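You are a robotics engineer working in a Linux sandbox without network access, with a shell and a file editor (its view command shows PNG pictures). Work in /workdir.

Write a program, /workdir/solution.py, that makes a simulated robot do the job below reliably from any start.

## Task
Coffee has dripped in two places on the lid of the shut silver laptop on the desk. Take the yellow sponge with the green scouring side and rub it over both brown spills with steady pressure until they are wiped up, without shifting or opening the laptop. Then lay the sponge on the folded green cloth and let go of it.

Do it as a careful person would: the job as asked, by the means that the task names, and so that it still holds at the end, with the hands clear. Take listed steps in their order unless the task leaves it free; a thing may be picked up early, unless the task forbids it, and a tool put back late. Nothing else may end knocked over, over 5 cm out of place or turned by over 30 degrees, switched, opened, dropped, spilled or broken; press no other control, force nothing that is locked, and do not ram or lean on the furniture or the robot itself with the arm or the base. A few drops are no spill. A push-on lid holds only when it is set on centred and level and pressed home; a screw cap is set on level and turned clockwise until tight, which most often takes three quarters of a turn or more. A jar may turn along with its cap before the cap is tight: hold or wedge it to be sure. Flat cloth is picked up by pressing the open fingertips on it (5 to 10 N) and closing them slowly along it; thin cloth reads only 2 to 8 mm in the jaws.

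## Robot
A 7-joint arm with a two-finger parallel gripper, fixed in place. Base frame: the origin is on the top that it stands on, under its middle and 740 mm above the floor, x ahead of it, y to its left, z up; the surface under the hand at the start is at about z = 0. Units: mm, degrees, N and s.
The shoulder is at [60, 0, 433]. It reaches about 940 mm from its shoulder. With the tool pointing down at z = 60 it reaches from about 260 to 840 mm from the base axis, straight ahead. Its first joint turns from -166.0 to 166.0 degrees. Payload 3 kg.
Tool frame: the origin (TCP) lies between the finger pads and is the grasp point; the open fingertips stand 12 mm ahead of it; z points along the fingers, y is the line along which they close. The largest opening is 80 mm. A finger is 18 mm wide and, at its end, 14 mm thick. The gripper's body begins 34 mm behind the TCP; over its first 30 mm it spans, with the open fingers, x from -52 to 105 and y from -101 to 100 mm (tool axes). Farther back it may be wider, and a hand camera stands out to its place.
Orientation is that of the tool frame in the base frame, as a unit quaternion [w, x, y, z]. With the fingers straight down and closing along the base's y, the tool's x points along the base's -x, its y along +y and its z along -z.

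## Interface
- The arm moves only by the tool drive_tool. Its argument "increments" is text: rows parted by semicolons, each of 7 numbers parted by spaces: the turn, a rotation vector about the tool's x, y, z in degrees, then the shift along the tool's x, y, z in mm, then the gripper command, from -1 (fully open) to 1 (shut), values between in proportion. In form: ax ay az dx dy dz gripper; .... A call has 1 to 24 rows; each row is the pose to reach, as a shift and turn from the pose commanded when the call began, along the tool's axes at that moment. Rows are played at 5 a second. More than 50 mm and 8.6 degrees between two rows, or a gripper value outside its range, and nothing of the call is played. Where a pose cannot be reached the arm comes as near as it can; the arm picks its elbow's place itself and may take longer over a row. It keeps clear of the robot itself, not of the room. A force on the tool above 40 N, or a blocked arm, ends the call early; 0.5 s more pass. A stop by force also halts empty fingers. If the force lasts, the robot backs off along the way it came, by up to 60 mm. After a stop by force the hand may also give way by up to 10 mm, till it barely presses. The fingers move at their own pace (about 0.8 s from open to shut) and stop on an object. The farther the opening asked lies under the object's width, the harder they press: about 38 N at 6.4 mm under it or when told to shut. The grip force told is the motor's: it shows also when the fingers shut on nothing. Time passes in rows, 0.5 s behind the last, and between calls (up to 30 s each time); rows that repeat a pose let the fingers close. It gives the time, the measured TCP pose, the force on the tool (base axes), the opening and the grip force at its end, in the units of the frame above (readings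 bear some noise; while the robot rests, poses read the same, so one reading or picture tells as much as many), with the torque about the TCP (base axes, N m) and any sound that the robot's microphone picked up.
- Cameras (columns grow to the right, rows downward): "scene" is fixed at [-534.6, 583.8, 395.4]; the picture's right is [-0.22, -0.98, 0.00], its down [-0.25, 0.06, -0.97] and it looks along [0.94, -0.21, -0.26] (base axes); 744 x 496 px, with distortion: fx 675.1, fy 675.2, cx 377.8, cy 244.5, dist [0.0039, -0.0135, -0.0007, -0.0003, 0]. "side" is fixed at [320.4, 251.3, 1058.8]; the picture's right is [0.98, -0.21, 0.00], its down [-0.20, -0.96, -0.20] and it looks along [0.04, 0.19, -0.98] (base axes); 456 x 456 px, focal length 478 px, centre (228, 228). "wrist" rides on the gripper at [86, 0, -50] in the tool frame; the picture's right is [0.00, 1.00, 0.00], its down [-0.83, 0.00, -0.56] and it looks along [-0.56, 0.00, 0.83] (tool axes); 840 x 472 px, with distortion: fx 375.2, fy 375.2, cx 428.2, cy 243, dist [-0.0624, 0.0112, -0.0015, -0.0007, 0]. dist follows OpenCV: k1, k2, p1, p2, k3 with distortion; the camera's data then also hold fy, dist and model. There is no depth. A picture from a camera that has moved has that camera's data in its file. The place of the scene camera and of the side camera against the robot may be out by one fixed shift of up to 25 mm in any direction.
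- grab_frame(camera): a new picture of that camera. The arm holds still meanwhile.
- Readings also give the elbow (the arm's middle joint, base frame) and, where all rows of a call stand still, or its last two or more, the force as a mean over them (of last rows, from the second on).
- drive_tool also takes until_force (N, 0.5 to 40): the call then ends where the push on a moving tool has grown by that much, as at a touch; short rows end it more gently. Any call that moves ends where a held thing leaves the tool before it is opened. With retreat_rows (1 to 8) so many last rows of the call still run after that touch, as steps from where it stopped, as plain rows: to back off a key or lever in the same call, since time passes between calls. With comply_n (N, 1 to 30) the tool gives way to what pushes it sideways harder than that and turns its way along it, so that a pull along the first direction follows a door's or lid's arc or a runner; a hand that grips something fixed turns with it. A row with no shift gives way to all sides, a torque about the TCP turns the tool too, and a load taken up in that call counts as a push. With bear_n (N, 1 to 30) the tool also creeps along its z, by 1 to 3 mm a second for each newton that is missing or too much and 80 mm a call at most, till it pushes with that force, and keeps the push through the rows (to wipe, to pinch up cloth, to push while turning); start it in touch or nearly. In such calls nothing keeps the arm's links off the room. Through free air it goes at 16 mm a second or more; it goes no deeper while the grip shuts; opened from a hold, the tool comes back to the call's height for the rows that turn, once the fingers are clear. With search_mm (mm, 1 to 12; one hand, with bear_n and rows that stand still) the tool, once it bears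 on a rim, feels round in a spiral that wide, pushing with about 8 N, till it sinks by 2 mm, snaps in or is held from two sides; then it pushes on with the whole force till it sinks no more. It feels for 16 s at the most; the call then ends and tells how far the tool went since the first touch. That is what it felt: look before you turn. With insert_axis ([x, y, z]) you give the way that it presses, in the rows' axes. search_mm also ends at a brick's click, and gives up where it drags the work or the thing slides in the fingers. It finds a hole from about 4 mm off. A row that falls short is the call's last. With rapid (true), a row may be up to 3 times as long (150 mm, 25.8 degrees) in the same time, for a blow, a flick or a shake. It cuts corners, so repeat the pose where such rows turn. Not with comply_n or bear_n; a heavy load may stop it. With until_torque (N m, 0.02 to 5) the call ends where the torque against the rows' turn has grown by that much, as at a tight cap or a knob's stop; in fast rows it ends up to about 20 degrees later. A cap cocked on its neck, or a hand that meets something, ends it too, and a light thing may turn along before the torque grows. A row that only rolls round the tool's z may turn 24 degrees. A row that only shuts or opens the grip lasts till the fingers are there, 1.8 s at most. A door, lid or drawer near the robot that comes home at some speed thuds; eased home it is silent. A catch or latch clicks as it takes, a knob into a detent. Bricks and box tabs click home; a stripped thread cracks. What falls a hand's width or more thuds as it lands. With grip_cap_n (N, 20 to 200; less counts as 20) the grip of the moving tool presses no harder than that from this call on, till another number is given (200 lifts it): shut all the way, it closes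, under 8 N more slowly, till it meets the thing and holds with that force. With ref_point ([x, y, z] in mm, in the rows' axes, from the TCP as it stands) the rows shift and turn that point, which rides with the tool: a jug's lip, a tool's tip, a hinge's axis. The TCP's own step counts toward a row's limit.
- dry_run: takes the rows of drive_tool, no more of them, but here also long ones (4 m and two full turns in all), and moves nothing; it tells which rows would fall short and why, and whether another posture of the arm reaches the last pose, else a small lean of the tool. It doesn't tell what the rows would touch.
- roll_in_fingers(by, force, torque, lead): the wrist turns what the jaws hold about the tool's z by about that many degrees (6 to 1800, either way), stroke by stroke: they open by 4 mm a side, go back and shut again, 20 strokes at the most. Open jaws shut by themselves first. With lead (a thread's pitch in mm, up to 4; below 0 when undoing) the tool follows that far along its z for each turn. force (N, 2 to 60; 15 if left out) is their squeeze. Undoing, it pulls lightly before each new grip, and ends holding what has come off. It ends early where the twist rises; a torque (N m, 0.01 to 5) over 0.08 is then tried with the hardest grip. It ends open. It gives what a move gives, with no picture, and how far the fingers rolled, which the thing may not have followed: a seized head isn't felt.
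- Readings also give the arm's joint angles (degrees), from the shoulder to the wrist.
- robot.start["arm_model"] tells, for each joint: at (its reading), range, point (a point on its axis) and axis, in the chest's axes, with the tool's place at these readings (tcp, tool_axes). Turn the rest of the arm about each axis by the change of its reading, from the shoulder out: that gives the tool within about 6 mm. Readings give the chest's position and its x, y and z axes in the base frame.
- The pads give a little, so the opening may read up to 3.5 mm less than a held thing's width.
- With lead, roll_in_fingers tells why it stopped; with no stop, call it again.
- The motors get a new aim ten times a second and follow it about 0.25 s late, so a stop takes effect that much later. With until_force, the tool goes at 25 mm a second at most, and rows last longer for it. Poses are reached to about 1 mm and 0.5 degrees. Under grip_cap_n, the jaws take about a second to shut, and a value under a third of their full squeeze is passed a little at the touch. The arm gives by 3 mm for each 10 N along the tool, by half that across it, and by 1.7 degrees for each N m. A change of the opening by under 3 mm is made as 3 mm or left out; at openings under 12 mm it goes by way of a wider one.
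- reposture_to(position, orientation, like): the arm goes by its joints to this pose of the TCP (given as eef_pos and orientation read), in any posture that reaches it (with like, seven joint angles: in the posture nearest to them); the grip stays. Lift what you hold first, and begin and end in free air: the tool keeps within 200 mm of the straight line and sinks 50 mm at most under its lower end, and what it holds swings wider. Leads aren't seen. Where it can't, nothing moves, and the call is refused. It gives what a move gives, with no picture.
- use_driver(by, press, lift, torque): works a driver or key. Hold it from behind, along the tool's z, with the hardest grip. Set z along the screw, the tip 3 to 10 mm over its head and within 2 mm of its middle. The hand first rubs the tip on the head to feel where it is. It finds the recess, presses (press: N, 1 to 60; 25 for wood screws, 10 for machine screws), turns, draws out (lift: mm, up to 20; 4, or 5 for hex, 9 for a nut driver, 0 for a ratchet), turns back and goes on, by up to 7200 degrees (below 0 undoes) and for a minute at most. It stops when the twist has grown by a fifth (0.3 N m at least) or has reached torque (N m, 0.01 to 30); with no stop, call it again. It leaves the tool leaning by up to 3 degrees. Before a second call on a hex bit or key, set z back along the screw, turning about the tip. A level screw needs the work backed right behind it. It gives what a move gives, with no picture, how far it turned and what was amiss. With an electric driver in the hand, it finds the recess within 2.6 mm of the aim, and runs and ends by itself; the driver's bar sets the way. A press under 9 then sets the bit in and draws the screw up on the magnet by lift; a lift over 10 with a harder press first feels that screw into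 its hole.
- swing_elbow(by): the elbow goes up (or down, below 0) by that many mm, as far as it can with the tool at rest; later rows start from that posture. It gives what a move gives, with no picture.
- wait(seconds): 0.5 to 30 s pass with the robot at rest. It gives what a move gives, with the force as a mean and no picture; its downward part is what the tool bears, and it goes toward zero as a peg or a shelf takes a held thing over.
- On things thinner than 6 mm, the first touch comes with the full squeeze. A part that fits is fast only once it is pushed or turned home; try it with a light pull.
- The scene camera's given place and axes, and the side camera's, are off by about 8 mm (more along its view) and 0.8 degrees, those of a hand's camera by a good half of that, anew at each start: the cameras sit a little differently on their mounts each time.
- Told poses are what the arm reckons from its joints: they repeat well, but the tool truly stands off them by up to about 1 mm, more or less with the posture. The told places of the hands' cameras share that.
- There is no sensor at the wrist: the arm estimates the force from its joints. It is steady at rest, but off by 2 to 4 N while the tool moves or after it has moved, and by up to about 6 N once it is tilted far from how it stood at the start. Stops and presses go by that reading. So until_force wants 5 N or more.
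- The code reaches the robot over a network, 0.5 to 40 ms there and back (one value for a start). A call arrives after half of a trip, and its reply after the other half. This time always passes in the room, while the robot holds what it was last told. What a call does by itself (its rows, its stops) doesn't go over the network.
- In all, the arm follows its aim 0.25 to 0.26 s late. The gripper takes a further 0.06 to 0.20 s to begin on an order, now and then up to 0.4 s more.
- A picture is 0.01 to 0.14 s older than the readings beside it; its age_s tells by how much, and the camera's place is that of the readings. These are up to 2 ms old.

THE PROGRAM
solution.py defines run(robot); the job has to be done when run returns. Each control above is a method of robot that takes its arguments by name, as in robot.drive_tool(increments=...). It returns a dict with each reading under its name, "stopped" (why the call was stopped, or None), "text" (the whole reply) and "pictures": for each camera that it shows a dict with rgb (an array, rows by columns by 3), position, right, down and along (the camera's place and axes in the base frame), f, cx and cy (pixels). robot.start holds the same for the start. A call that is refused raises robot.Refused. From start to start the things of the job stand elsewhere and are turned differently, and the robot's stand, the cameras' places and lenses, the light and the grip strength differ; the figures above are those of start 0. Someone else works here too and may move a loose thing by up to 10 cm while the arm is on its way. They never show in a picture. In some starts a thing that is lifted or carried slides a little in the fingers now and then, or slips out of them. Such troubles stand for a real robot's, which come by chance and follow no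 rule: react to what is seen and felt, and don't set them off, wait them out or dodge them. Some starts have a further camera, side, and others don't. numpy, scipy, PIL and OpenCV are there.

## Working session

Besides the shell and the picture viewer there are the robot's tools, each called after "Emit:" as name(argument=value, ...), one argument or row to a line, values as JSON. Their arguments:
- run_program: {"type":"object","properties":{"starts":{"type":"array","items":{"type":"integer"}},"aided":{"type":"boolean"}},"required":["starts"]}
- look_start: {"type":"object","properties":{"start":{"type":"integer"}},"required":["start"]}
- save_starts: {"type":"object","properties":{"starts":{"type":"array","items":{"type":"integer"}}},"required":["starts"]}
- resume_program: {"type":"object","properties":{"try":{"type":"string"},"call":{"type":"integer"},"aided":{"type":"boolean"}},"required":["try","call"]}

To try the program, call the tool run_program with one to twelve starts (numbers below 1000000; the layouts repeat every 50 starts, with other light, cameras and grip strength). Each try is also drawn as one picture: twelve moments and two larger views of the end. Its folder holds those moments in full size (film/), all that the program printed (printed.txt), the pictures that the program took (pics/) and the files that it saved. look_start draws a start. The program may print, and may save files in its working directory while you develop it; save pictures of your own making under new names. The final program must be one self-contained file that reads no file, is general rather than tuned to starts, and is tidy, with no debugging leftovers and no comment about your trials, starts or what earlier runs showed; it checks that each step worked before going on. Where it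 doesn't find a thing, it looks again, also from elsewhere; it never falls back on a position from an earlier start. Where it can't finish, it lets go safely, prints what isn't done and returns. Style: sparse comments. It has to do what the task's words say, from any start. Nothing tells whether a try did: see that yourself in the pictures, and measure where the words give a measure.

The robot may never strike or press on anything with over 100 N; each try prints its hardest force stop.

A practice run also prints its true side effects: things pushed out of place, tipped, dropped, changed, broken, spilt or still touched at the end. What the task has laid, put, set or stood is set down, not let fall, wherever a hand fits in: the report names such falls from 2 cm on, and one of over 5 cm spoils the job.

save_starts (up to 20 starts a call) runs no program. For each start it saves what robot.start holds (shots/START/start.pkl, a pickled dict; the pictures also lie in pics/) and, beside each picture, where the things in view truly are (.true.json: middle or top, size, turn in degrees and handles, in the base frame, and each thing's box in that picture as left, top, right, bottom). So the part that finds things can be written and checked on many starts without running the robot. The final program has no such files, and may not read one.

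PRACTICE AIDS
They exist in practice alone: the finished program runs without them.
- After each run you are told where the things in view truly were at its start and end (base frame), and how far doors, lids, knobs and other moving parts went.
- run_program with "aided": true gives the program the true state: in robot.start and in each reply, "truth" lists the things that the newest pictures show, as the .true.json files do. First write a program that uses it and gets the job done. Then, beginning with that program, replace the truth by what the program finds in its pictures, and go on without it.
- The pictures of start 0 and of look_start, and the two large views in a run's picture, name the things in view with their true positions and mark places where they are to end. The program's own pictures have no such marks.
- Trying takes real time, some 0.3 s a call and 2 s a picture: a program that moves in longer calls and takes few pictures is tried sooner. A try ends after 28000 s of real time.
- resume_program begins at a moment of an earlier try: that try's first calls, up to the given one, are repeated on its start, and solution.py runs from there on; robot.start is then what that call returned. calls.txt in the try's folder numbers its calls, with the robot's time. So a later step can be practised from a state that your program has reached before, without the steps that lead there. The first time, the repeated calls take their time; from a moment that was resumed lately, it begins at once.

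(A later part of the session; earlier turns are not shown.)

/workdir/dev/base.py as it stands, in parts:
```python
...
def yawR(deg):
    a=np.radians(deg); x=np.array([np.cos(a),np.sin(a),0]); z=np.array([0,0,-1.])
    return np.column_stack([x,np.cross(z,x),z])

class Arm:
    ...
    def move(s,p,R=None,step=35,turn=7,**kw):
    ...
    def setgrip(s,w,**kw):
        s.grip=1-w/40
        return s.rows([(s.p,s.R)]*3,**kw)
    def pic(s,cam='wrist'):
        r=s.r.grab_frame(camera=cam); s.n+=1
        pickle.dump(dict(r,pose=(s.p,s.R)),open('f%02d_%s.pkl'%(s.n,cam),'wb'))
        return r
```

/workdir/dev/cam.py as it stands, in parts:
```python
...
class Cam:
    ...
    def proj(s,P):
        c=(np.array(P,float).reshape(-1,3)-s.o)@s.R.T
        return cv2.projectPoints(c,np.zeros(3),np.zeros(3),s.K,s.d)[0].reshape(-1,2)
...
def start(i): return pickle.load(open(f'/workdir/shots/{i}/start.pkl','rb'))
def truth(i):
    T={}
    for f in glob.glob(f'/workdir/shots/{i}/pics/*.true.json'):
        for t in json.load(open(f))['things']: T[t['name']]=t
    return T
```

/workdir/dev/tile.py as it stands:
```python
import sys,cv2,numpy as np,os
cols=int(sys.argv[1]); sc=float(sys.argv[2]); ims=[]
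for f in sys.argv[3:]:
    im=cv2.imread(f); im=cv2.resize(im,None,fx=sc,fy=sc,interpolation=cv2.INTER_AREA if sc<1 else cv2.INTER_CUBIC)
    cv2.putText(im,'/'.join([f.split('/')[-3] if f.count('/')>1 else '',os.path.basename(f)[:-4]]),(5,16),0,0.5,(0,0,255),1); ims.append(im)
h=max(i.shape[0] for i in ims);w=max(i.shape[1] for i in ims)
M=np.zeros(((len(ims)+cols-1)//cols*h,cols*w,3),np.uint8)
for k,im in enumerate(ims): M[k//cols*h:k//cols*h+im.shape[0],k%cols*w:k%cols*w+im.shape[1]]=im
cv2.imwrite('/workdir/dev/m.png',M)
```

Emit:
resume_program(
  try="runs/004_start0",
  call=48,
  aided=true,
)

```text
start 0: the program ran to its end; ended at 94 s after 33 calls; force stops 0; side effects: sponge is still touched; picture: runs/005_start0/film.png
truly, at the start (base frame, mm): sponge middle [259.0, 411.0, 16.0]; folded cleaning cloth middle [561.0, 692.0, 10.0], turned -172.0 degrees; laptop lid middle [347.0, 233.0, 24.0], turned to -0.0 degrees (shut 0.0, open 125.0); laptop middle [348.0, 232.0, 8.0], turned -135.0 degrees; computer mouse middle [162.0, 67.0, 17.0], turned -53.0 degrees
truly, at the end (base frame, mm): sponge middle [247.0, 197.0, 218.0]; folded cleaning cloth middle [561.0, 692.0, 10.0], turned -172.0 degrees; laptop lid middle [347.0, 233.0, 24.0], turned to -0.0 degrees (shut 0.0, open 125.0); laptop middle [348.0, 232.0, 8.0], turned -135.0 degrees; computer mouse middle [162.0, 67.0, 17.0], turned -53.0 degrees; pencil middle [363.0, -84.0, 82.0], turned -90.0 degrees; ballpoint pen middle [346.0, -93.0, 78.0], turned -30.0 degrees; ballpoint pen middle [381.0, -91.0, 78.0], turned -150.0 degrees; ballpoint pen middle [347.0, -114.0, 78.0], turned 30.0 degrees; ballpoint pen middle [382.0, -111.0, 78.0], turned 150.0 degrees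; pencil middle [365.0, -121.0, 82.0], turned 90.0 degrees; pen mug middle [352.0, -114.0, 52.0], turned -45.0 degrees; desk window left crank middle [599.0, -12.0, 365.0], turned to 0.0 degrees (shut 0.0, open 1440.0)
truly, parts that move: laptop lid turns from 0 (shut) to 125 (open) degrees: -0 at the start, -0 to -0 on the way, -0 at the end; desk window left crank turns from 0 (shut) to 1440 (open) degrees: 0 at the start, 0 to 0 on the way, 0 at the end
45.4 5.8 q [72.3, 43.4, -36.4, 157.5, -59.7, -27.9, -79.4] None
  t=70.1 [271.7, 197.5, 48.5] F [2.7, 1.7, 7.3] M [0.12, 0.1, 0.12] w 45.4 5.7 q [69.0, 42.7, -33.9, 157.1, -59.2, -26.3, -80.8] None
  t=71.0 [269.4, 195.5, 77.7] F [-1.1, -1.7, 1.2] M [0.14, -0.11, 0.07] w 45.1 5.7 q [66.6, 34.0, -34.4, 159.9, -65.6, -20.4, -79.1] None
  t=73.2 [244.5, 196.9, 230.8] F [-0.6, -1.3, 1.7] M [0.15, -0.11, 0.03] w 45.1 5.0 q [121.0, 20.9, -85.8, 152.2, -139.1, -32.7, -0.4] None
   sponge [246.0, 197.0, 218.0] [[290.0, 227.0, 230.0], [202.0, 228.0, 206.0], [202.0, 166.0, 206.0], [289.0, 166.0, 205.0]] 236.0
  t=75.4 [383.3, 309.4, 74.0] F [-0.8, -1.1, 1.8] M [0.17, -0.01, 0.09] w 45.1 5.6 q [65.9, 51.5, -31.9, 110.4, -130.8, -32.9, 0.6] None
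  t=76.3 [382.8, 309.5, 52.8] F [0.2, -1.4, 3.3] M [0.13, -0.08, 0.0] w 45.4 5.9 q [63.8, 53.6, -29.5, 109.6, -129.1, -30.9, -1.4] None
  t=77.6 [382.6, 309.6, 50.7] F [0.0, -1.5, 5.1] M [0.14, 0.05, 0.0] w 45.4 6.4 q [63.6, 53.8, -29.4, 109.5, -128.9, -30.7, -1.6] None
  t=81.3 [383.8, 310.7, 48.8] F [1.4, 0.1, 6.0] M [0.29, -0.12, -0.1] w 45.4 5.6 q [61.0, 53.4, -25.9, 107.9, -134.5, -29.3, 3.3] None
  t=82.2 [382.3, 308.8, 78.0] F [-0.1, -1.2, 0.3] M [0.21, -0.13, -0.05] w 45.1 5.7 q [63.5, 49.8, -28.6, 110.2, -136.0, -31.5, 4.5] None
  t=83.3 [369.3, 307.8, 158.2] F [-1.4, -1.7, 1.8] M [0.27, -0.08, 0.1] w 45.1 5.5 q [55.7, 35.3, -15.3, 113.7, -162.9, -32.6, 28.8] None
   sponge [370.0, 309.0, 146.0] [[414.0, 340.0, 132.0], [326.0, 340.0, 134.0], [327.0, 277.0, 134.0], [414.0, 277.0, 132.0]] 163.0
  t=85.1 [270.6, 196.9, 75.5] F [-0.6, -1.2, 1.6] M [0.26, 0.0, -0.01] w 45.1 5.3 q [40.5, 32.1, -7.6, 143.2, -140.1, -6.2, -5.9] None
  t=86.0 [270.3, 196.1, 52.1] F [-0.8, -0.5, 4.8] M [0.04, 0.08, 0.0] w 45.4 5.8 q [36.1, 36.3, -3.6, 141.4, -140.4, -3.2, -6.6] None
  t=87.3 [270.2, 196.4, 51.0] F [-0.9, -0.7, 5.9] M [0.08, 0.07, 0.0] w 45.4 6.1 q [35.8, 36.5, -3.4, 141.4, -140.4, -3.0, -6.6] None
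  t=91.0 [271.6, 197.2, 49.0] F [1.5, -0.3, 6.5] M [0.12, 0.07, -0.07] w 45.4 6.1 q [32.5, 36.5, -1.6, 142.3, -135.2, -1.5, -13.3] None
  t=91.9 [268.6, 195.8, 78.2] F [1.0, -1.0, 0.8] M [0.11, 0.15, 0.0] w 45.1 5.4 q [39.2, 31.0, -8.1, 145.4, -132.6, -5.7, -15.0] None
  t=93.6 [245.8, 197.2, 230.3] F [-0.7, -1.8, 1.4] M [0.21, -0.04, 0.15] w 45.1 5.4 q [103.7, 9.6, -62.7, 148.5, -161.7, -28.5, 25.1] None
   sponge [247.0, 197.0, 218.0] [[292.0, 228.0, 229.0], [203.0, 228.0, 206.0], [204.0, 166.0, 206.0], [290.0, 166.0, 204.0]] 235.0
```

```bash
cd /workdir; grep -E "^  t=" runs/005_start0/printed.txt | head -14; P=runs/005_start0/pics; python3 dev/tile.py 2 1 $(ls $P/*.png | tail -6); cp dev/m.png dev/m2.png
```

```text
  t=49.4 [219.6, 225.1, 153.8] F [-0.4, -1.1, 1.0] M [0.14, -0.09, -0.08] w 45.1 5.8 q [23.3, 4.5, 20.2, 173.7, -37.3, 3.0, -74.5] None
  t=51.4 [358.6, 310.0, 230.9] F [-1.9, -1.0, 1.3] M [0.04, 0.06, 0.06] w 45.1 5.3 q [5.7, 3.6, 39.6, 150.8, -5.0, 26.6, -130.2] None
  t=53.2 [382.8, 309.8, 74.5] F [-0.4, -0.9, 2.0] M [0.11, -0.09, 0.17] w 45.1 5.2 q [23.6, 34.3, 12.2, 139.0, -42.4, 9.8, -104.5] None
  t=54.1 [384.2, 310.1, 52.7] F [-1.7, -1.1, 3.5] M [0.18, -0.19, 0.17] w 45.4 6.2 q [26.9, 37.9, 8.8, 136.6, -44.3, 8.1, -102.0] None
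  t=55.4 [383.9, 310.3, 50.6] F [-1.8, -0.8, 4.9] M [0.22, -0.21, 0.13] w 45.4 5.7 q [27.2, 38.3, 8.5, 136.5, -44.5, 7.8, -101.8] None
  t=59.1 [384.8, 311.1, 48.5] F [2.2, -0.2, 8.2] M [0.1, 0.11, 0.05] w 45.4 5.5 q [26.0, 39.0, 9.1, 135.9, -47.0, 7.3, -100.3] None
  t=60.0 [382.1, 308.5, 77.1] F [-0.9, -1.4, 1.5] M [0.18, -0.12, -0.07] w 45.1 5.5 q [21.7, 34.0, 13.9, 139.0, -44.4, 11.2, -103.0] None
  t=61.7 [358.9, 309.6, 230.7] F [-0.9, -1.5, 0.3] M [0.2, -0.11, 0.12] w 45.1 5.0 q [-2.3, 4.2, 47.1, 150.6, -6.8, 26.9, -129.3] None
  t=64.2 [269.5, 197.7, 74.2] F [0.4, -0.8, 1.3] M [0.07, -0.04, 0.03] w 45.1 5.3 q [69.8, 36.5, -36.6, 159.0, -66.3, -23.0, -76.2] None
  t=65.1 [270.4, 197.0, 52.7] F [-1.2, -1.4, 4.0] M [0.07, -0.08, 0.15] w 45.4 5.9 q [72.1, 43.1, -36.4, 157.5, -60.1, -27.7, -79.3] None
  t=66.4 [270.2, 196.9, 51.6] F [-1.4, -1.3, 4.8] M [0.11, -0.11, 0.17] w 45.4 5.8 q [72.3, 43.4, -36.4, 157.5, -59.7, -27.9, -79.4] None
  t=70.1 [271.7, 197.5, 48.5] F [2.7, 1.7, 7.3] M [0.12, 0.1, 0.12] w 45.4 5.7 q [69.0, 42.7, -33.9, 157.1, -59.2, -26.3, -80.8] None
  t=71.0 [269.4, 195.5, 77.7] F [-1.1, -1.7, 1.2] M [0.14, -0.11, 0.07] w 45.1 5.7 q [66.6, 34.0, -34.4, 159.9, -65.6, -20.4, -79.1] None
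  t=73.2 [244.5, 196.9, 230.8] F [-0.6, -1.3, 1.7] M [0.15, -0.11, 0.03] w 45.1 5.0 q [121.0, 20.9, -85.8, 152.2, -139.1, -32.7, -0.4] None
```

View /workdir/dev/m2.png

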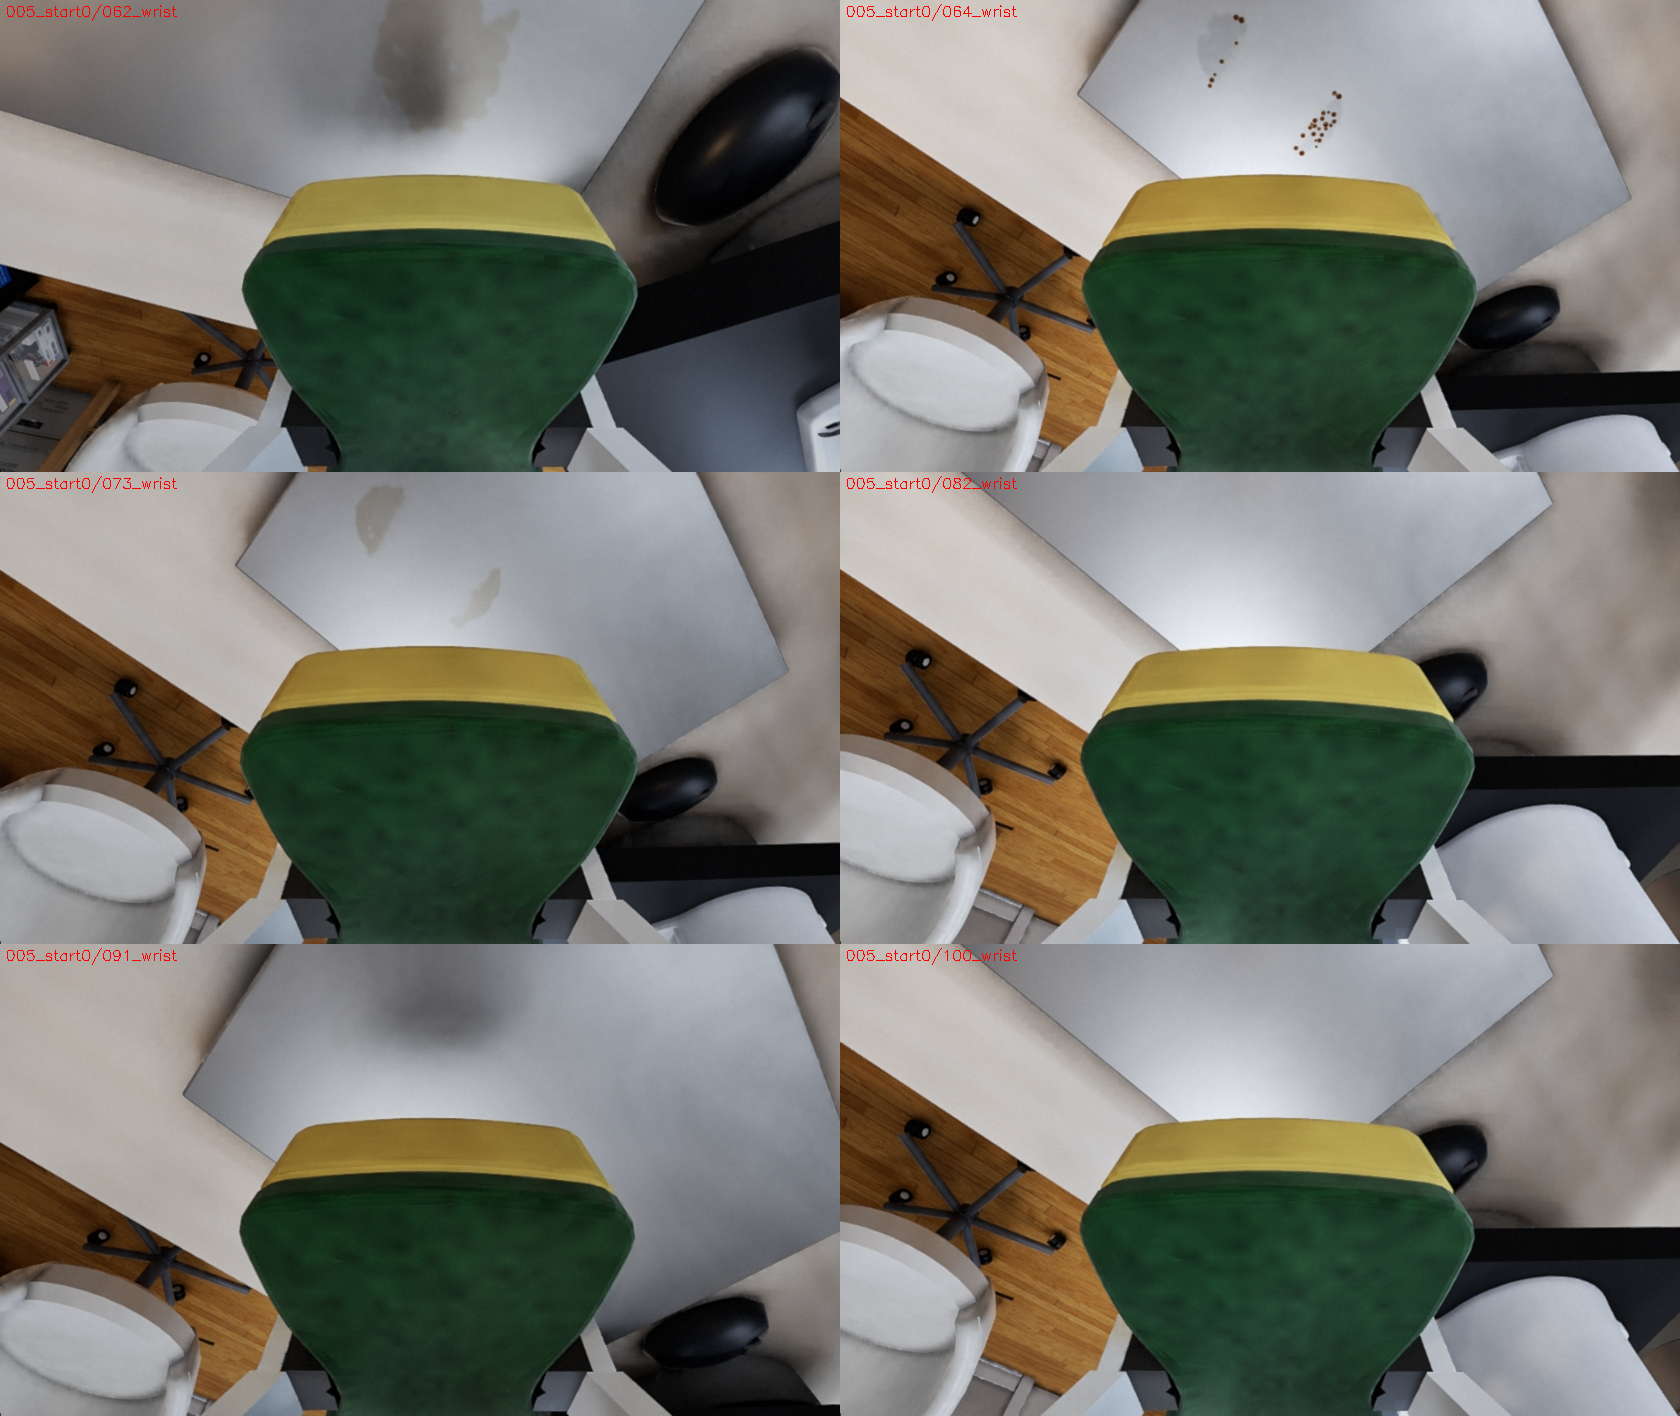

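View /workdir/runs/005_start0/film.png

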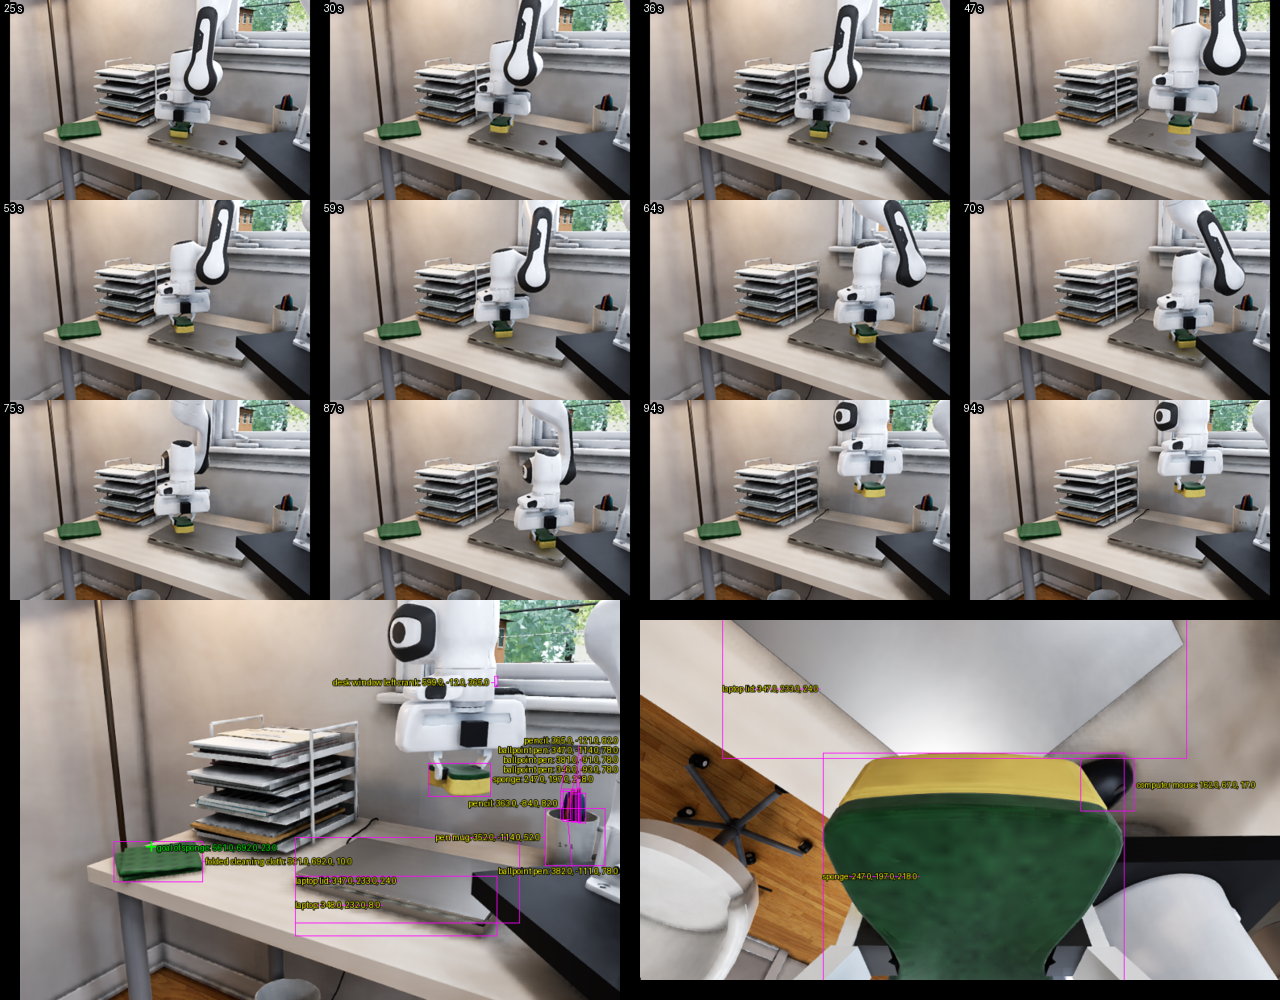

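```bash
cd /workdir; tail -2 runs/005_start0/calls.txt; cat >> dev/base.py <<'E'
def canon(p,R):
    az=np.arctan2(p[1],p[0]-60); er=np.array([np.cos(az),np.sin(az),0]); et=np.array([-er[1],er[0],0])
    z=R[:,2]; th=np.arctan2(z@er,-z[2]); out=np.cos(th)*er+np.sin(th)*np.array([0,0,1.])
    w=p-207*z-88*out-[60,0,433]; rw=w@er; d=min(np.hypot(rw,w[2]),719)
    bend=np.arccos((d*d-326.6**2-392.8**2)/(2*326.6*392.8))
    up=np.arctan2(rw,w[2])-np.arctan2(392.8*np.sin(bend),326.6+392.8*np.cos(bend))
    q2=np.degrees(up)-14.63; q4=np.degrees(bend)+26.76
    phi=np.degrees(np.arctan2(-R[:,0]@et,-R[:,0]@out)); phi=(phi+135)%360-135
    return [float(v) for v in (np.degrees(az),q2,0,q4,0,180-q2-q4-np.degrees(th),-phi)]
def repost(A,p,R):
    p=np.array(p,float); x,y,z,w=Rot.from_matrix(R).as_quat(); like=canon(p,R)
    A.last=l=A.r.reposture_to(position=[float(v) for v in p],orientation=[float(w),float(x),float(y),float(z)],like=like)
    print('  REP t=%.1f'%l['clock'],l['eef_pos'],'w',l['width'],l['grasp_force'],'q',l['joint angles'],'like',np.round(like),l['stopped'])
def dry(A,p,R):
    p0,R0=A.p,A.R
    r=A.r.dry_run(increments=' '.join('%.2f'%v for v in [*Rot.from_matrix(R0.T@R).as_rotvec(degrees=True),*(R0.T@(p-p0)),A.grip]))
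    print('  DRY',np.round(p),r)
def sp(r):
    for t in r['truth']:
        if t['name']=='sponge': print('   sponge',t['centre'],t['corners'],t['top_z'])
E
cat dev/base.py > solution.py; cat >> solution.py <<'E'
def run(robot):
    A=Arm(robot)
    A.last=robot.wait(seconds=0.5); A.grip=1-46/40
    repost(A,[380,330,200],yawR(225))
    dry(A,np.array([220,196,50.]),yawR(268))
    dry(A,np.array([270,196,50.]),yawR(268))
    c=np.array([561,692,0.]); az=np.degrees(np.arctan2(c[1],c[0]-60)); er=np.array([np.cos(np.radians(az)),np.sin(np.radians(az)),0]); et=np.array([-er[1],er[0],0])
    B=np.array([60,0,0.])
    def tilt(R,th): return Rot.from_rotvec(-et*np.radians(th)).as_matrix()@R
    R0=yawR(az+90)
    A.move(B+er*620+[0,0,200],yawR(az+180)); A.pic()
    repost(A,B+er*620+[0,0,140],R0); A.pic()
    for th,r in ((0,770),(0,785),(15,815),(15,830),(20,830),(20,840),(25,840),(25,850)):
        dry(A,B+er*r+[0,0,56],tilt(R0,th))
    R=tilt(R0,20)
    A.move(B+er*825+[0,0,100],R); A.pic()
    for z in (70,62,58,55,52):
        A.move(B+er*825+[0,0,z],R)
    sp(A.pic()); A.pic('scene')
    A.setgrip(78); sp(A.pic())
    A.move(A.p-R[:,2]*60,R); sp(A.pic())
    A.move(B+er*680+[0,0,200],yawR(az+180)); sp(A.pic()); A.pic('side')
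E
```

```text
80 93.6 s drive_tool
81 93.6 s grab_frame
```

Emit:
resume_program(
  try="runs/005_start0",
  call=80,
  aided=true,
)

```text
start 0: the program ran to its end; ended at 117 s after 32 calls; force stops 0; side effects: none; picture: runs/006_start0/film.png
truly, at the start (base frame, mm): sponge middle [259.0, 411.0, 16.0]; folded cleaning cloth middle [561.0, 692.0, 10.0], turned -172.0 degrees; laptop lid middle [347.0, 233.0, 24.0], turned to -0.0 degrees (shut 0.0, open 125.0); laptop middle [348.0, 232.0, 8.0], turned -135.0 degrees; computer mouse middle [162.0, 67.0, 17.0], turned -53.0 degrees
truly, at the end (base frame, mm): sponge middle [546.0, 673.0, 37.0]; folded cleaning cloth middle [560.0, 691.0, 10.0], turned -172.0 degrees; document envelope middle [718.0, 444.0, 222.0], turned -134.0 degrees; document envelope middle [718.0, 448.0, 155.0], turned -136.0 degrees; agenda middle [720.0, 435.0, 207.0], turned -134.0 degrees; stuffed envelope middle [727.0, 454.0, 161.0], turned -132.0 degrees; report middle [725.0, 438.0, 197.0], turned -133.0 degrees; magazine middle [726.0, 438.0, 215.0], turned -134.0 degrees; stuffed envelope middle [729.0, 439.0, 227.0], turned -138.0 degrees; time book middle [725.0, 439.0, 135.0], turned -133.0 degrees; report middle [734.0, 446.0, 145.0], turned -133.0 degrees; stuffed envelope middle [724.0, 447.0, 103.0], turned -136.0 degrees; diary middle [721.0, 445.0, 88.0], turned -135.0 degrees; magazine middle [720.0, 433.0, 97.0], turned -133.0 degrees; report middle [732.0, 441.0, 77.0], turned -136.0 degrees; document envelope middle [717.0, 442.0, 35.0], turned -135.0 degrees
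truly, parts that move: laptop lid turns from 0 (shut) to 125 (open) degrees: -0 at the start, -0 to -0 on the way, -0 at the end; desk window left crank turns from 0 (shut) to 1440 (open) degrees: 0 at the start, 0 to 0 on the way, 0 at the end
ze': [220.0, 280.0, 6.0], 'yaw': -134.0, 'tilt': 0, 'foot_top_z': [219.0, 225.0]}, {'name': 'agenda', 'centre': [720.0, 435.0, 207.0], 'size': [200.0, 260.0, 8.0], 'yaw': -134.0, 'tilt': 0, 'foot_top_z': [203.0, 211.0]}, {'name': 'report', 'centre': [725.0, 438.0, 197.0], 'size': [216.0, 279.0, 12.0], 'yaw': -133.0, 'tilt': 0, 'foot_top_z': [191.0, 203.0]}, {'name': 'report', 'centre': [734.0, 446.0, 145.0], 'size': [216.0, 279.0, 12.0], 'yaw': -133.0, 'tilt': 0, 'foot_top_z': [139.0, 151.0]}, {'name': 'document envelope', 'centre': [717.0, 442.0, 35.0], 'size': [230.0, 300.0, 8.0], 'yaw': -135.0, 'tilt': 0, 'foot_top_z': [31.0, 39.0]}, {'name': 'magazine', 'centre': [726.0, 438.0, 215.0], 'size': [210.0, 280.0, 8.0], 'yaw': -134.0, 'tilt': 0, 'foot_top_z': [211.0, 219.0]}], 'pictures': {}}
  t=105.9 [543.7, 667.6, 100.2] F [-0.5, -1.4, 0.8] M [0.22, -0.21, 0.04] w 45.1 4.9 q [54.7, 72.0, -0.9, 58.6, 1.0, 29.6, 89.8] None
  t=106.8 [544.0, 668.2, 70.3] F [-0.3, -1.8, 1.6] M [0.08, -0.09, 0.16] w 45.1 4.8 q [54.4, 77.2, -0.5, 53.7, 1.1, 28.7, 89.0] None
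  t=107.7 [543.5, 668.5, 61.8] F [-1.1, -1.7, 1.7] M [0.05, -0.04, 0.32] w 45.1 5.0 q [54.7, 79.0, -1.0, 51.4, 1.1, 29.7, 89.9] None
  t=108.6 [544.0, 668.7, 58.2] F [-1.1, -2.3, 2.1] M [0.14, -0.2, 0.07] w 45.1 4.7 q [54.7, 79.8, -1.0, 50.3, 1.1, 29.9, 89.8] None
  t=109.5 [544.0, 668.5, 55.2] F [-1.1, -1.8, 2.0] M [0.16, -0.23, 0.0] w 45.1 5.0 q [54.2, 80.5, -0.3, 49.4, 1.3, 30.4, 88.8] None
  t=110.5 [544.1, 667.8, 52.6] F [-0.3, -0.5, 3.9] M [0.05, -0.17, -0.06] w 45.1 5.0 q [54.5, 80.5, -0.8, 50.3, 1.2, 28.8, 89.6] None
   sponge [545.0, 672.0, 42.0] [[600.0, 673.0, 41.0], [531.0, 725.0, 41.0], [490.0, 673.0, 45.0], [561.0, 620.0, 46.0]] 67.0
  t=112.0 [544.1, 668.0, 51.5] F [-0.4, -1.2, 2.2] M [0.12, -0.06, 0.03] w 78.1 0.1 q [54.5, 80.7, -0.8, 50.1, 1.2, 28.8, 89.6] None
   sponge [548.0, 676.0, 37.0] [[602.0, 673.0, 49.0], [530.0, 727.0, 23.0], [494.0, 680.0, 49.0], [566.0, 626.0, 49.0]] 52.0
  t=113.2 [531.9, 651.0, 108.2] F [0.1, -2.1, 0.7] M [0.31, -0.1, 0.21] w 78.1 0.1 q [54.6, 65.8, -0.7, 69.5, 1.6, 24.8, 89.2] None
   sponge [547.0, 675.0, 36.0] [[601.0, 672.0, 37.0], [530.0, 726.0, 23.0], [494.0, 679.0, 49.0], [565.0, 624.0, 49.0]] 52.0
  t=116.7 [458.9, 551.3, 199.9] F [-0.7, -1.2, 1.5] M [0.19, -0.17, 0.0] w 78.1 0.0 q [36.2, 41.9, 20.7, 95.4, -19.1, 46.3, 11.2] None
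   sponge [546.0, 673.0, 37.0] [[600.0, 669.0, 49.0], [529.0, 724.0, 49.0], [492.0, 677.0, 49.0], [563.0, 622.0, 37.0]] 52.0
```

```bash
cd /workdir; sed -E "s/'truth'.*//" runs/006_start0/printed.txt | head -16 | cut -c1-600; P=runs/006_start0/pics; python3 dev/tile.py 3 0.75 $(ls $P/*.png | tail -9); cp dev/m.png dev/m2.png
```

```text
  REP t=99.1 [379.8, 330.1, 200.0] w 45.1 5.0 q [45.8, 11.3, 0.1, 145.3, -0.3, 23.3, 1.1] like [ 46.  11.   0. 145.   0.  23.   1.] None
  DRY [220. 196.  50.] {'stopped': None, 'text': "would fall short: row 1 (row 1: the arm would meet the robot's body; short by 32.0 mm and 5.0 degrees; no clear posture reaches the last pose from here; it does with the tool turned by [1.0, 15.0, 0.0] degrees about the base axes)", 'would fall short': "row 1 (row 1: the arm would meet the robot's body; short by 32.0 mm and 5.0 degrees; no clear posture reaches the last pose from here; it does with the tool turned by [1.0, 15.0, 0.0] degrees about the base axes)", 
  DRY [270. 196.  50.] {'stopped': None, 'text': 'every row is in reach', 'every row is in reach': '', 
  t=101.0 [423.7, 502.1, 199.4] F [0.1, -1.3, 1.7] M [0.14, -0.1, -0.02] w 45.1 5.0 q [50.1, 31.1, 4.0, 111.5, -3.3, 37.6, 2.2] None
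  REP t=103.8 [423.3, 502.6, 139.9] w 45.1 4.9 q [54.5, 38.2, -0.3, 110.1, 0.7, 31.7, 89.5] like [ 54.  38.   0. 110.   0.  32.  90.] None
  DRY [512. 624.  56.] {'stopped': None, 'text': 'every row is in reach', 'every row is in reach': '', 
  DRY [520. 636.  56.] {'stopped': None, 'text': 'every row is in reach', 'every row is in reach': '', 
  DRY [538. 660.  56.] {'stopped': None, 'text': 'every row is in reach', 'every row is in reach': '', 
  DRY [547. 672.  56.] {'stopped': None, 'text': 'every row is in reach', 'every row is in reach': '', 
  DRY [547. 672.  56.] {'stopped': None, 'text': 'every row is in reach', 'every row is in reach': '', 
  DRY [553. 680.  56.] {'stopped': None, 'text': 'every row is in reach', 'every row is in reach': '', 
  DRY [553. 680.  56.] {'stopped': None, 'text': 'every row is in reach', 'every row is in reach': '', 
  DRY [558. 688.  56.] {'stopped': None, 'text': 'every row is in reach', 'every row is in reach': '', 
  t=105.9 [543.7, 667.6, 100.2] F [-0.5, -1.4, 0.8] M [0.22, -0.21, 0.04] w 45.1 4.9 q [54.7, 72.0, -0.9, 58.6, 1.0, 29.6, 89.8] None
  t=106.8 [544.0, 668.2, 70.3] F [-0.3, -1.8, 1.6] M [0.08, -0.09, 0.16] w 45.1 4.8 q [54.4, 77.2, -0.5, 53.7, 1.1, 28.7, 89.0] None
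  t=107.7 [543.5, 668.5, 61.8] F [-1.1, -1.7, 1.7] M [0.05, -0.04, 0.32] w 45.1 5.0 q [54.7, 79.0, -1.0, 51.4, 1.1, 29.7, 89.9] None
```

View /workdir/dev/m2.png

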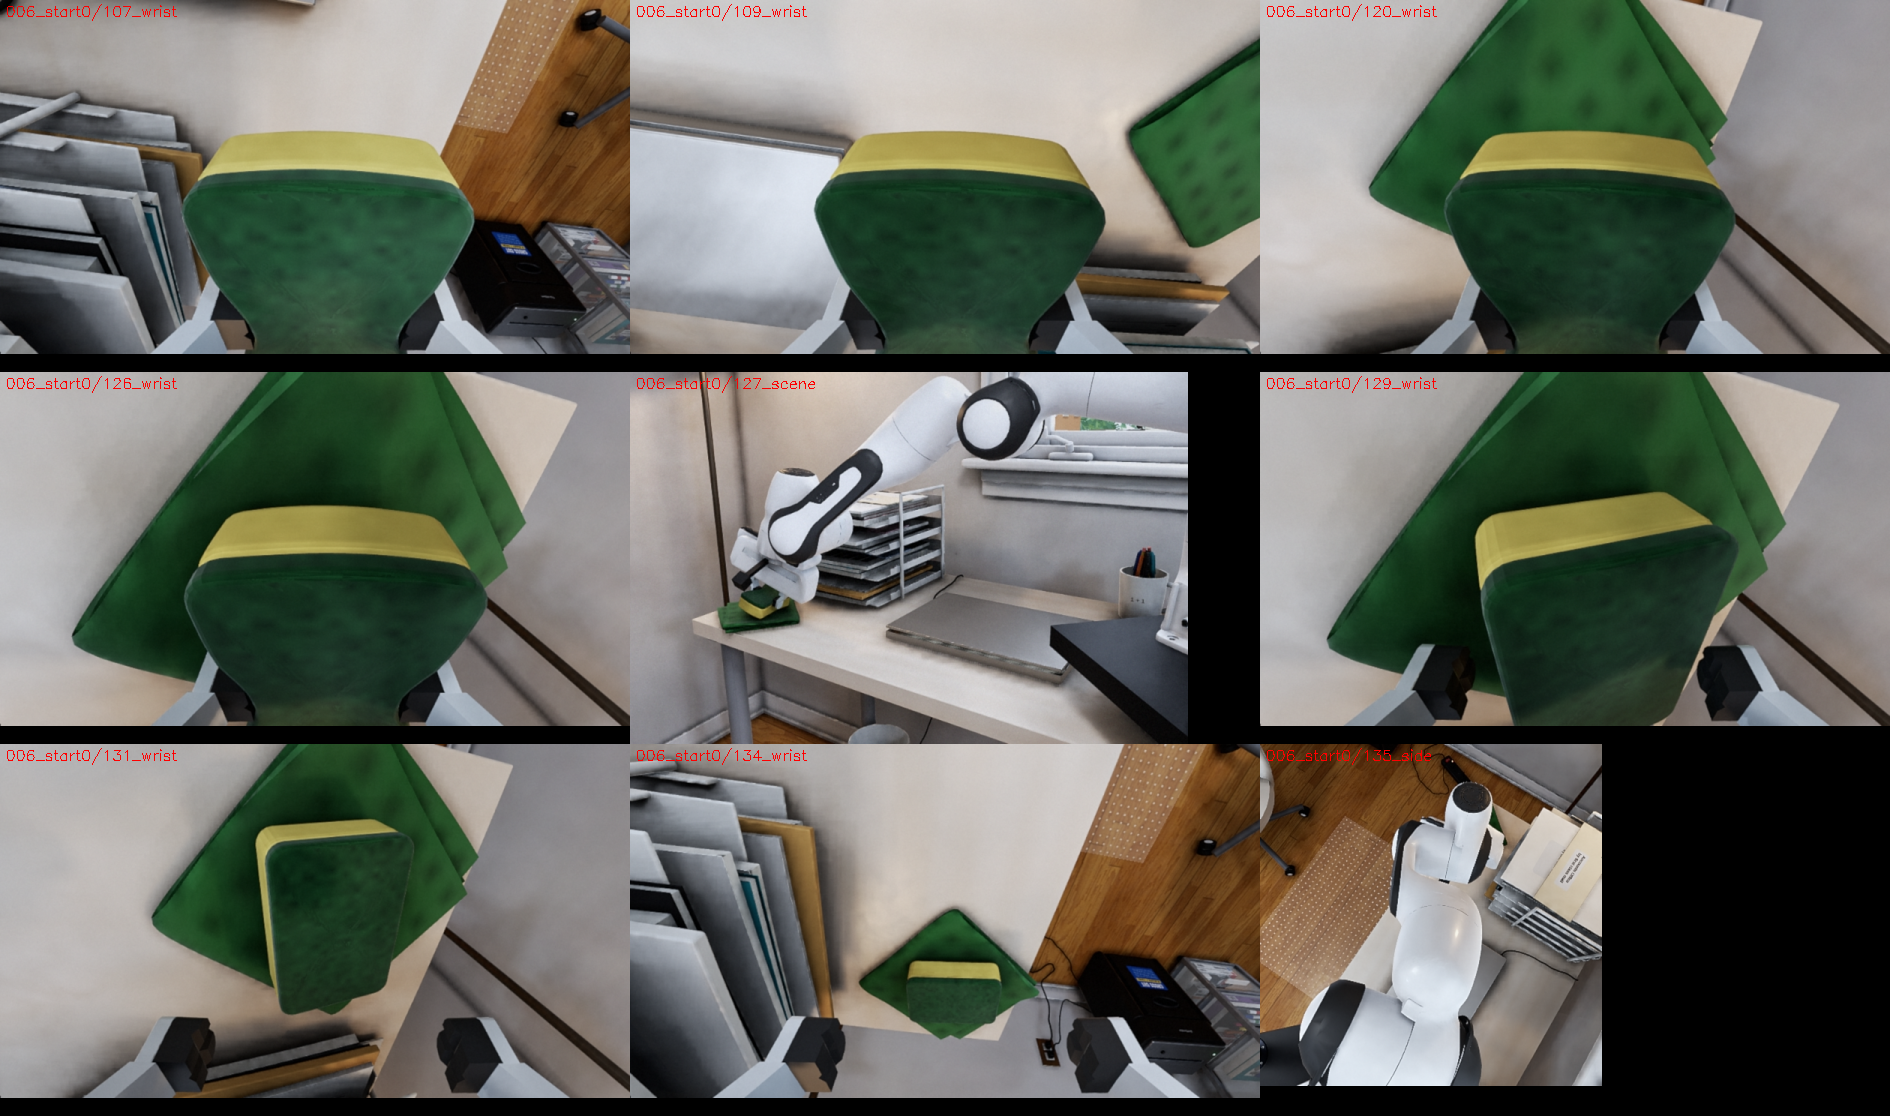

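```bash
cd /workdir/dev; python3 - <<'E'
from cam import *
np.set_printoptions(precision=2,suppress=True,linewidth=200)
ims=[]
for i in range(40):
    d=start(i);T=truth(i)
    out=[]
    for c in ('scene','wrist'):
        C=Cam(d['pictures'][c]); 
        for n,z in (('sponge',32),('folded cleaning cloth',20)):
            p=C.proj([*T[n]['centre'][:2],z])[0].astype(int)
            if 5<p[0]<C.rgb.shape[1]-5 and 5<p[1]<C.rgb.shape[0]-5:
                out.append(np.median(C.rgb[p[1]-3:p[1]+4,p[0]-4:p[0]+5].reshape(-1,3),0).astype(int))
            else: out.append(None)
        if c=='scene':
            p=C.proj(T['sponge']['centre'])[0].astype(int); R=C.rgb[max(0,p[1]-30):p[1]+40,p[0]-40:p[0]+40].reshape(-1,3).astype(float)
            y=(np.minimum(R[:,0],R[:,1])-R[:,2]); out.append(np.median(R[np.argsort(-y)[:60]],0).astype(int))
    w=d['pictures']['wrist']
    R=np.array(d['arm_model']['tool_axes'])
    C=Cam(w); tcp=np.array(d['eef_pos'])
    q=d['orientation']; from scipy.spatial.transform import Rotation as Rot
    Rt=Rot.from_quat([*q[1:],q[0]]).as_matrix()
    pts=C.proj(tcp+np.array([[9,-40,12],[9,40,12],[9,-40,-6],[9,40,-6]])@Rt.T)
    im=C.rgb[:,:,::-1].copy()
    for p in pts: cv2.circle(im,tuple(np.round(p).astype(int).tolist()),2,(0,255,0),-1)
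    ims.append(np.hstack([im[335:,170:330],im[335:,540:700]]))
    if i<14: print(i,out,(Rt.T@(C.o-tcp)),w['f'],w['cx'],w['cy'])
cv2.imwrite('m.png',np.vstack([np.hstack(ims[k:k+5]) for k in range(0,40,5)]))
laps={1:(419,232),14:(383,197),17:(383,197),22:(383,197),23:(383,267),28:(419,232),29:(419,232),35:(383,197),38:(348,232),39:(383,197)}
for i in range(40):
    T=truth(i)
    if 'laptop' not in T: continue
    L=T['laptop']; a=np.radians(L['yaw']+180); u=np.array([np.cos(a),np.sin(a)]); v=np.array([-u[1],u[0]]); M=np.array([u,v])
    K=(np.array(T['sponge']['corners'])[:,:2]-L['centre'][:2])@M.T; c=K.mean(0)
    e=min([K[1]-K[0],K[2]-K[1]],key=np.linalg.norm); e/=np.linalg.norm(e); l=np.array([-e[1],e[0]])
    F=np.array([c+e*s*b+l*t for s in(-1,1) for b in (40,54) for t in (-9,9)])
    dist=np.linalg.norm(np.maximum(np.abs(F)-[172,120],0),axis=1)+np.minimum((np.abs(F)-[172,120]).max(1),0)
    cl=(np.array(T['folded cleaning cloth']['centre'][:2])-L['centre'][:2])@M.T
    print(i,'sponge uv',c.round(),'finger gap %.0f'%dist.min(),'cloth',cl.round(),end=' | ' if i%2==0 else '\n')
E
```

```text
0 [array([68, 80, 74]), array([157, 146, 137]), array([168, 155,  79]), array([28, 70, 41]), array([32, 34, 38])] [ 86.2  -0.3 -51.3] 375.2 428.2 243.0
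1 [array([62, 90, 70]), array([51, 94, 55]), array([120,  86,  31]), array([57, 92, 64]), array([ 72, 112,  70])] [ 86.4  -0.1 -51.8] 375.2 428.2 243.0
2 [array([53, 83, 60]), array([42, 79, 44]), array([140, 122,  53]), None, None] [ 86.1   0.  -51.6] 375.2 428.2 243.0
3 [array([123, 127, 105]), array([46, 87, 43]), array([200, 143,  80]), array([32, 67, 36]), array([202, 199, 200])] [ 86.1  -0.3 -51.5] 375.2 428.2 243.0
4 [array([73, 95, 76]), array([53, 91, 52]), array([122,  91,  33]), array([26, 62, 32]), array([35, 32, 32])] [ 86.2   0.3 -51.4] 375.2 428.2 243.0
5 [array([80, 91, 72]), array([159, 139, 116]), array([122,  97,  37]), None, None] [ 85.9   0.1 -51.3] 375.2 428.2 243.0
6 [array([101,  88,  75]), array([40, 74, 36]), array([131, 107,  46]), array([34, 65, 39]), array([194, 205, 215])] [ 86.4   -0.15 -51.6 ] 375.2 428.2 243.0
7 [array([49, 81, 55]), array([57, 91, 56]), array([178, 158,  77]), None, None] [ 86.3   0.3 -51.4] 375.2 428.2 243.0
8 [array([69, 78, 59]), array([62, 77, 42]), array([146, 115,  48]), array([24, 59, 30]), array([36, 68, 34])] [ 86.    0.3 -51.6] 375.2 428.2 243.0
9 [array([118, 100,  82]), array([ 88, 110,  69]), array([219, 177,  84]), None, array([ 62, 106,  62])] [ 86.2   -0.03 -51.2 ] 375.2 428.2 243.0
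10 [array([74, 72, 57]), array([134, 123, 100]), array([178, 153,  68]), None, None] [ 86.3  -0.1 -51.3] 375.2 428.2 243.0
11 [array([66, 97, 68]), array([48, 89, 44]), array([164, 141,  59]), array([46, 85, 50]), None] [ 86.2    0.07 -51.7 ] 375.2 428.2 243.0
12 [array([56, 84, 61]), array([35, 71, 34]), array([177, 117,  59]), None, array([ 54, 107,  55])] [ 86.2    0.27 -51.5 ] 375.2 428.2 243.0
13 [array([98, 85, 69]), array([49, 84, 45]), array([195, 173,  79]), None, None] [ 85.9  -0.3 -51.7] 375.2 428.2 243.0
0 sponge uv [ 64. 189.] finger gap 49 cloth [476. 175.] | 2 sponge uv [ 27. 216.] finger gap 65 cloth [329. 158.] | 3 sponge uv [194. 210.] finger gap 38 cloth [485. 164.]
4 sponge uv [ 62. 209.] finger gap 48 cloth [366. 169.] | 5 sponge uv [127. 223.] finger gap 51 cloth [402. 179.]
6 sponge uv [118. 171.] finger gap -3 cloth [478. 174.] | 7 sponge uv [ 63. 215.] finger gap 41 cloth [446. 146.]
8 sponge uv [ 97. 189.] finger gap 46 cloth [400. 154.] | 9 sponge uv [-75. 223.] finger gap 49 cloth [419. 177.]
10 sponge uv [ 33. 210.] finger gap 36 cloth [414. 163.] | 11 sponge uv [261. 125.] finger gap 35 cloth [486. 185.]
12 sponge uv [-95. 206.] finger gap 32 cloth [317. 167.] | 13 sponge uv [110. 223.] finger gap 53 cloth [367. 185.]
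15 sponge uv [ 29. 194.] finger gap 27 cloth [388. 158.]
18 sponge uv [144. 188.] finger gap 43 cloth [316. 180.] | 19 sponge uv [282. 208.] finger gap 112 cloth [492. 148.]
20 sponge uv [ 51. 197.] finger gap 51 cloth [318. 174.] | 21 sponge uv [ 20. 220.] finger gap 45 cloth [451. 174.]
24 sponge uv [ 89. 205.] finger gap 32 cloth [349. 175.] | 25 sponge uv [ 52. 223.] finger gap 49 cloth [294. 173.]
26 sponge uv [196. 206.] finger gap 36 cloth [467. 163.] | 27 sponge uv [ 24. 228.] finger gap 54 cloth [354. 167.]
30 sponge uv [109. 225.] finger gap 52 cloth [296. 153.] | 31 sponge uv [-23. 192.] finger gap 18 cloth [438. 146.]
32 sponge uv [ 22. 223.] finger gap 51 cloth [377. 155.] | 33 sponge uv [ 63. 209.] finger gap 34 cloth [363. 177.]
34 sponge uv [107. 192.] finger gap 24 cloth [368. 154.] | 36 sponge uv [-64. 214.] finger gap 85 cloth [461. 172.] | 37 sponge uv [ 87. 210.] finger gap 81 cloth [332. 152.]
```

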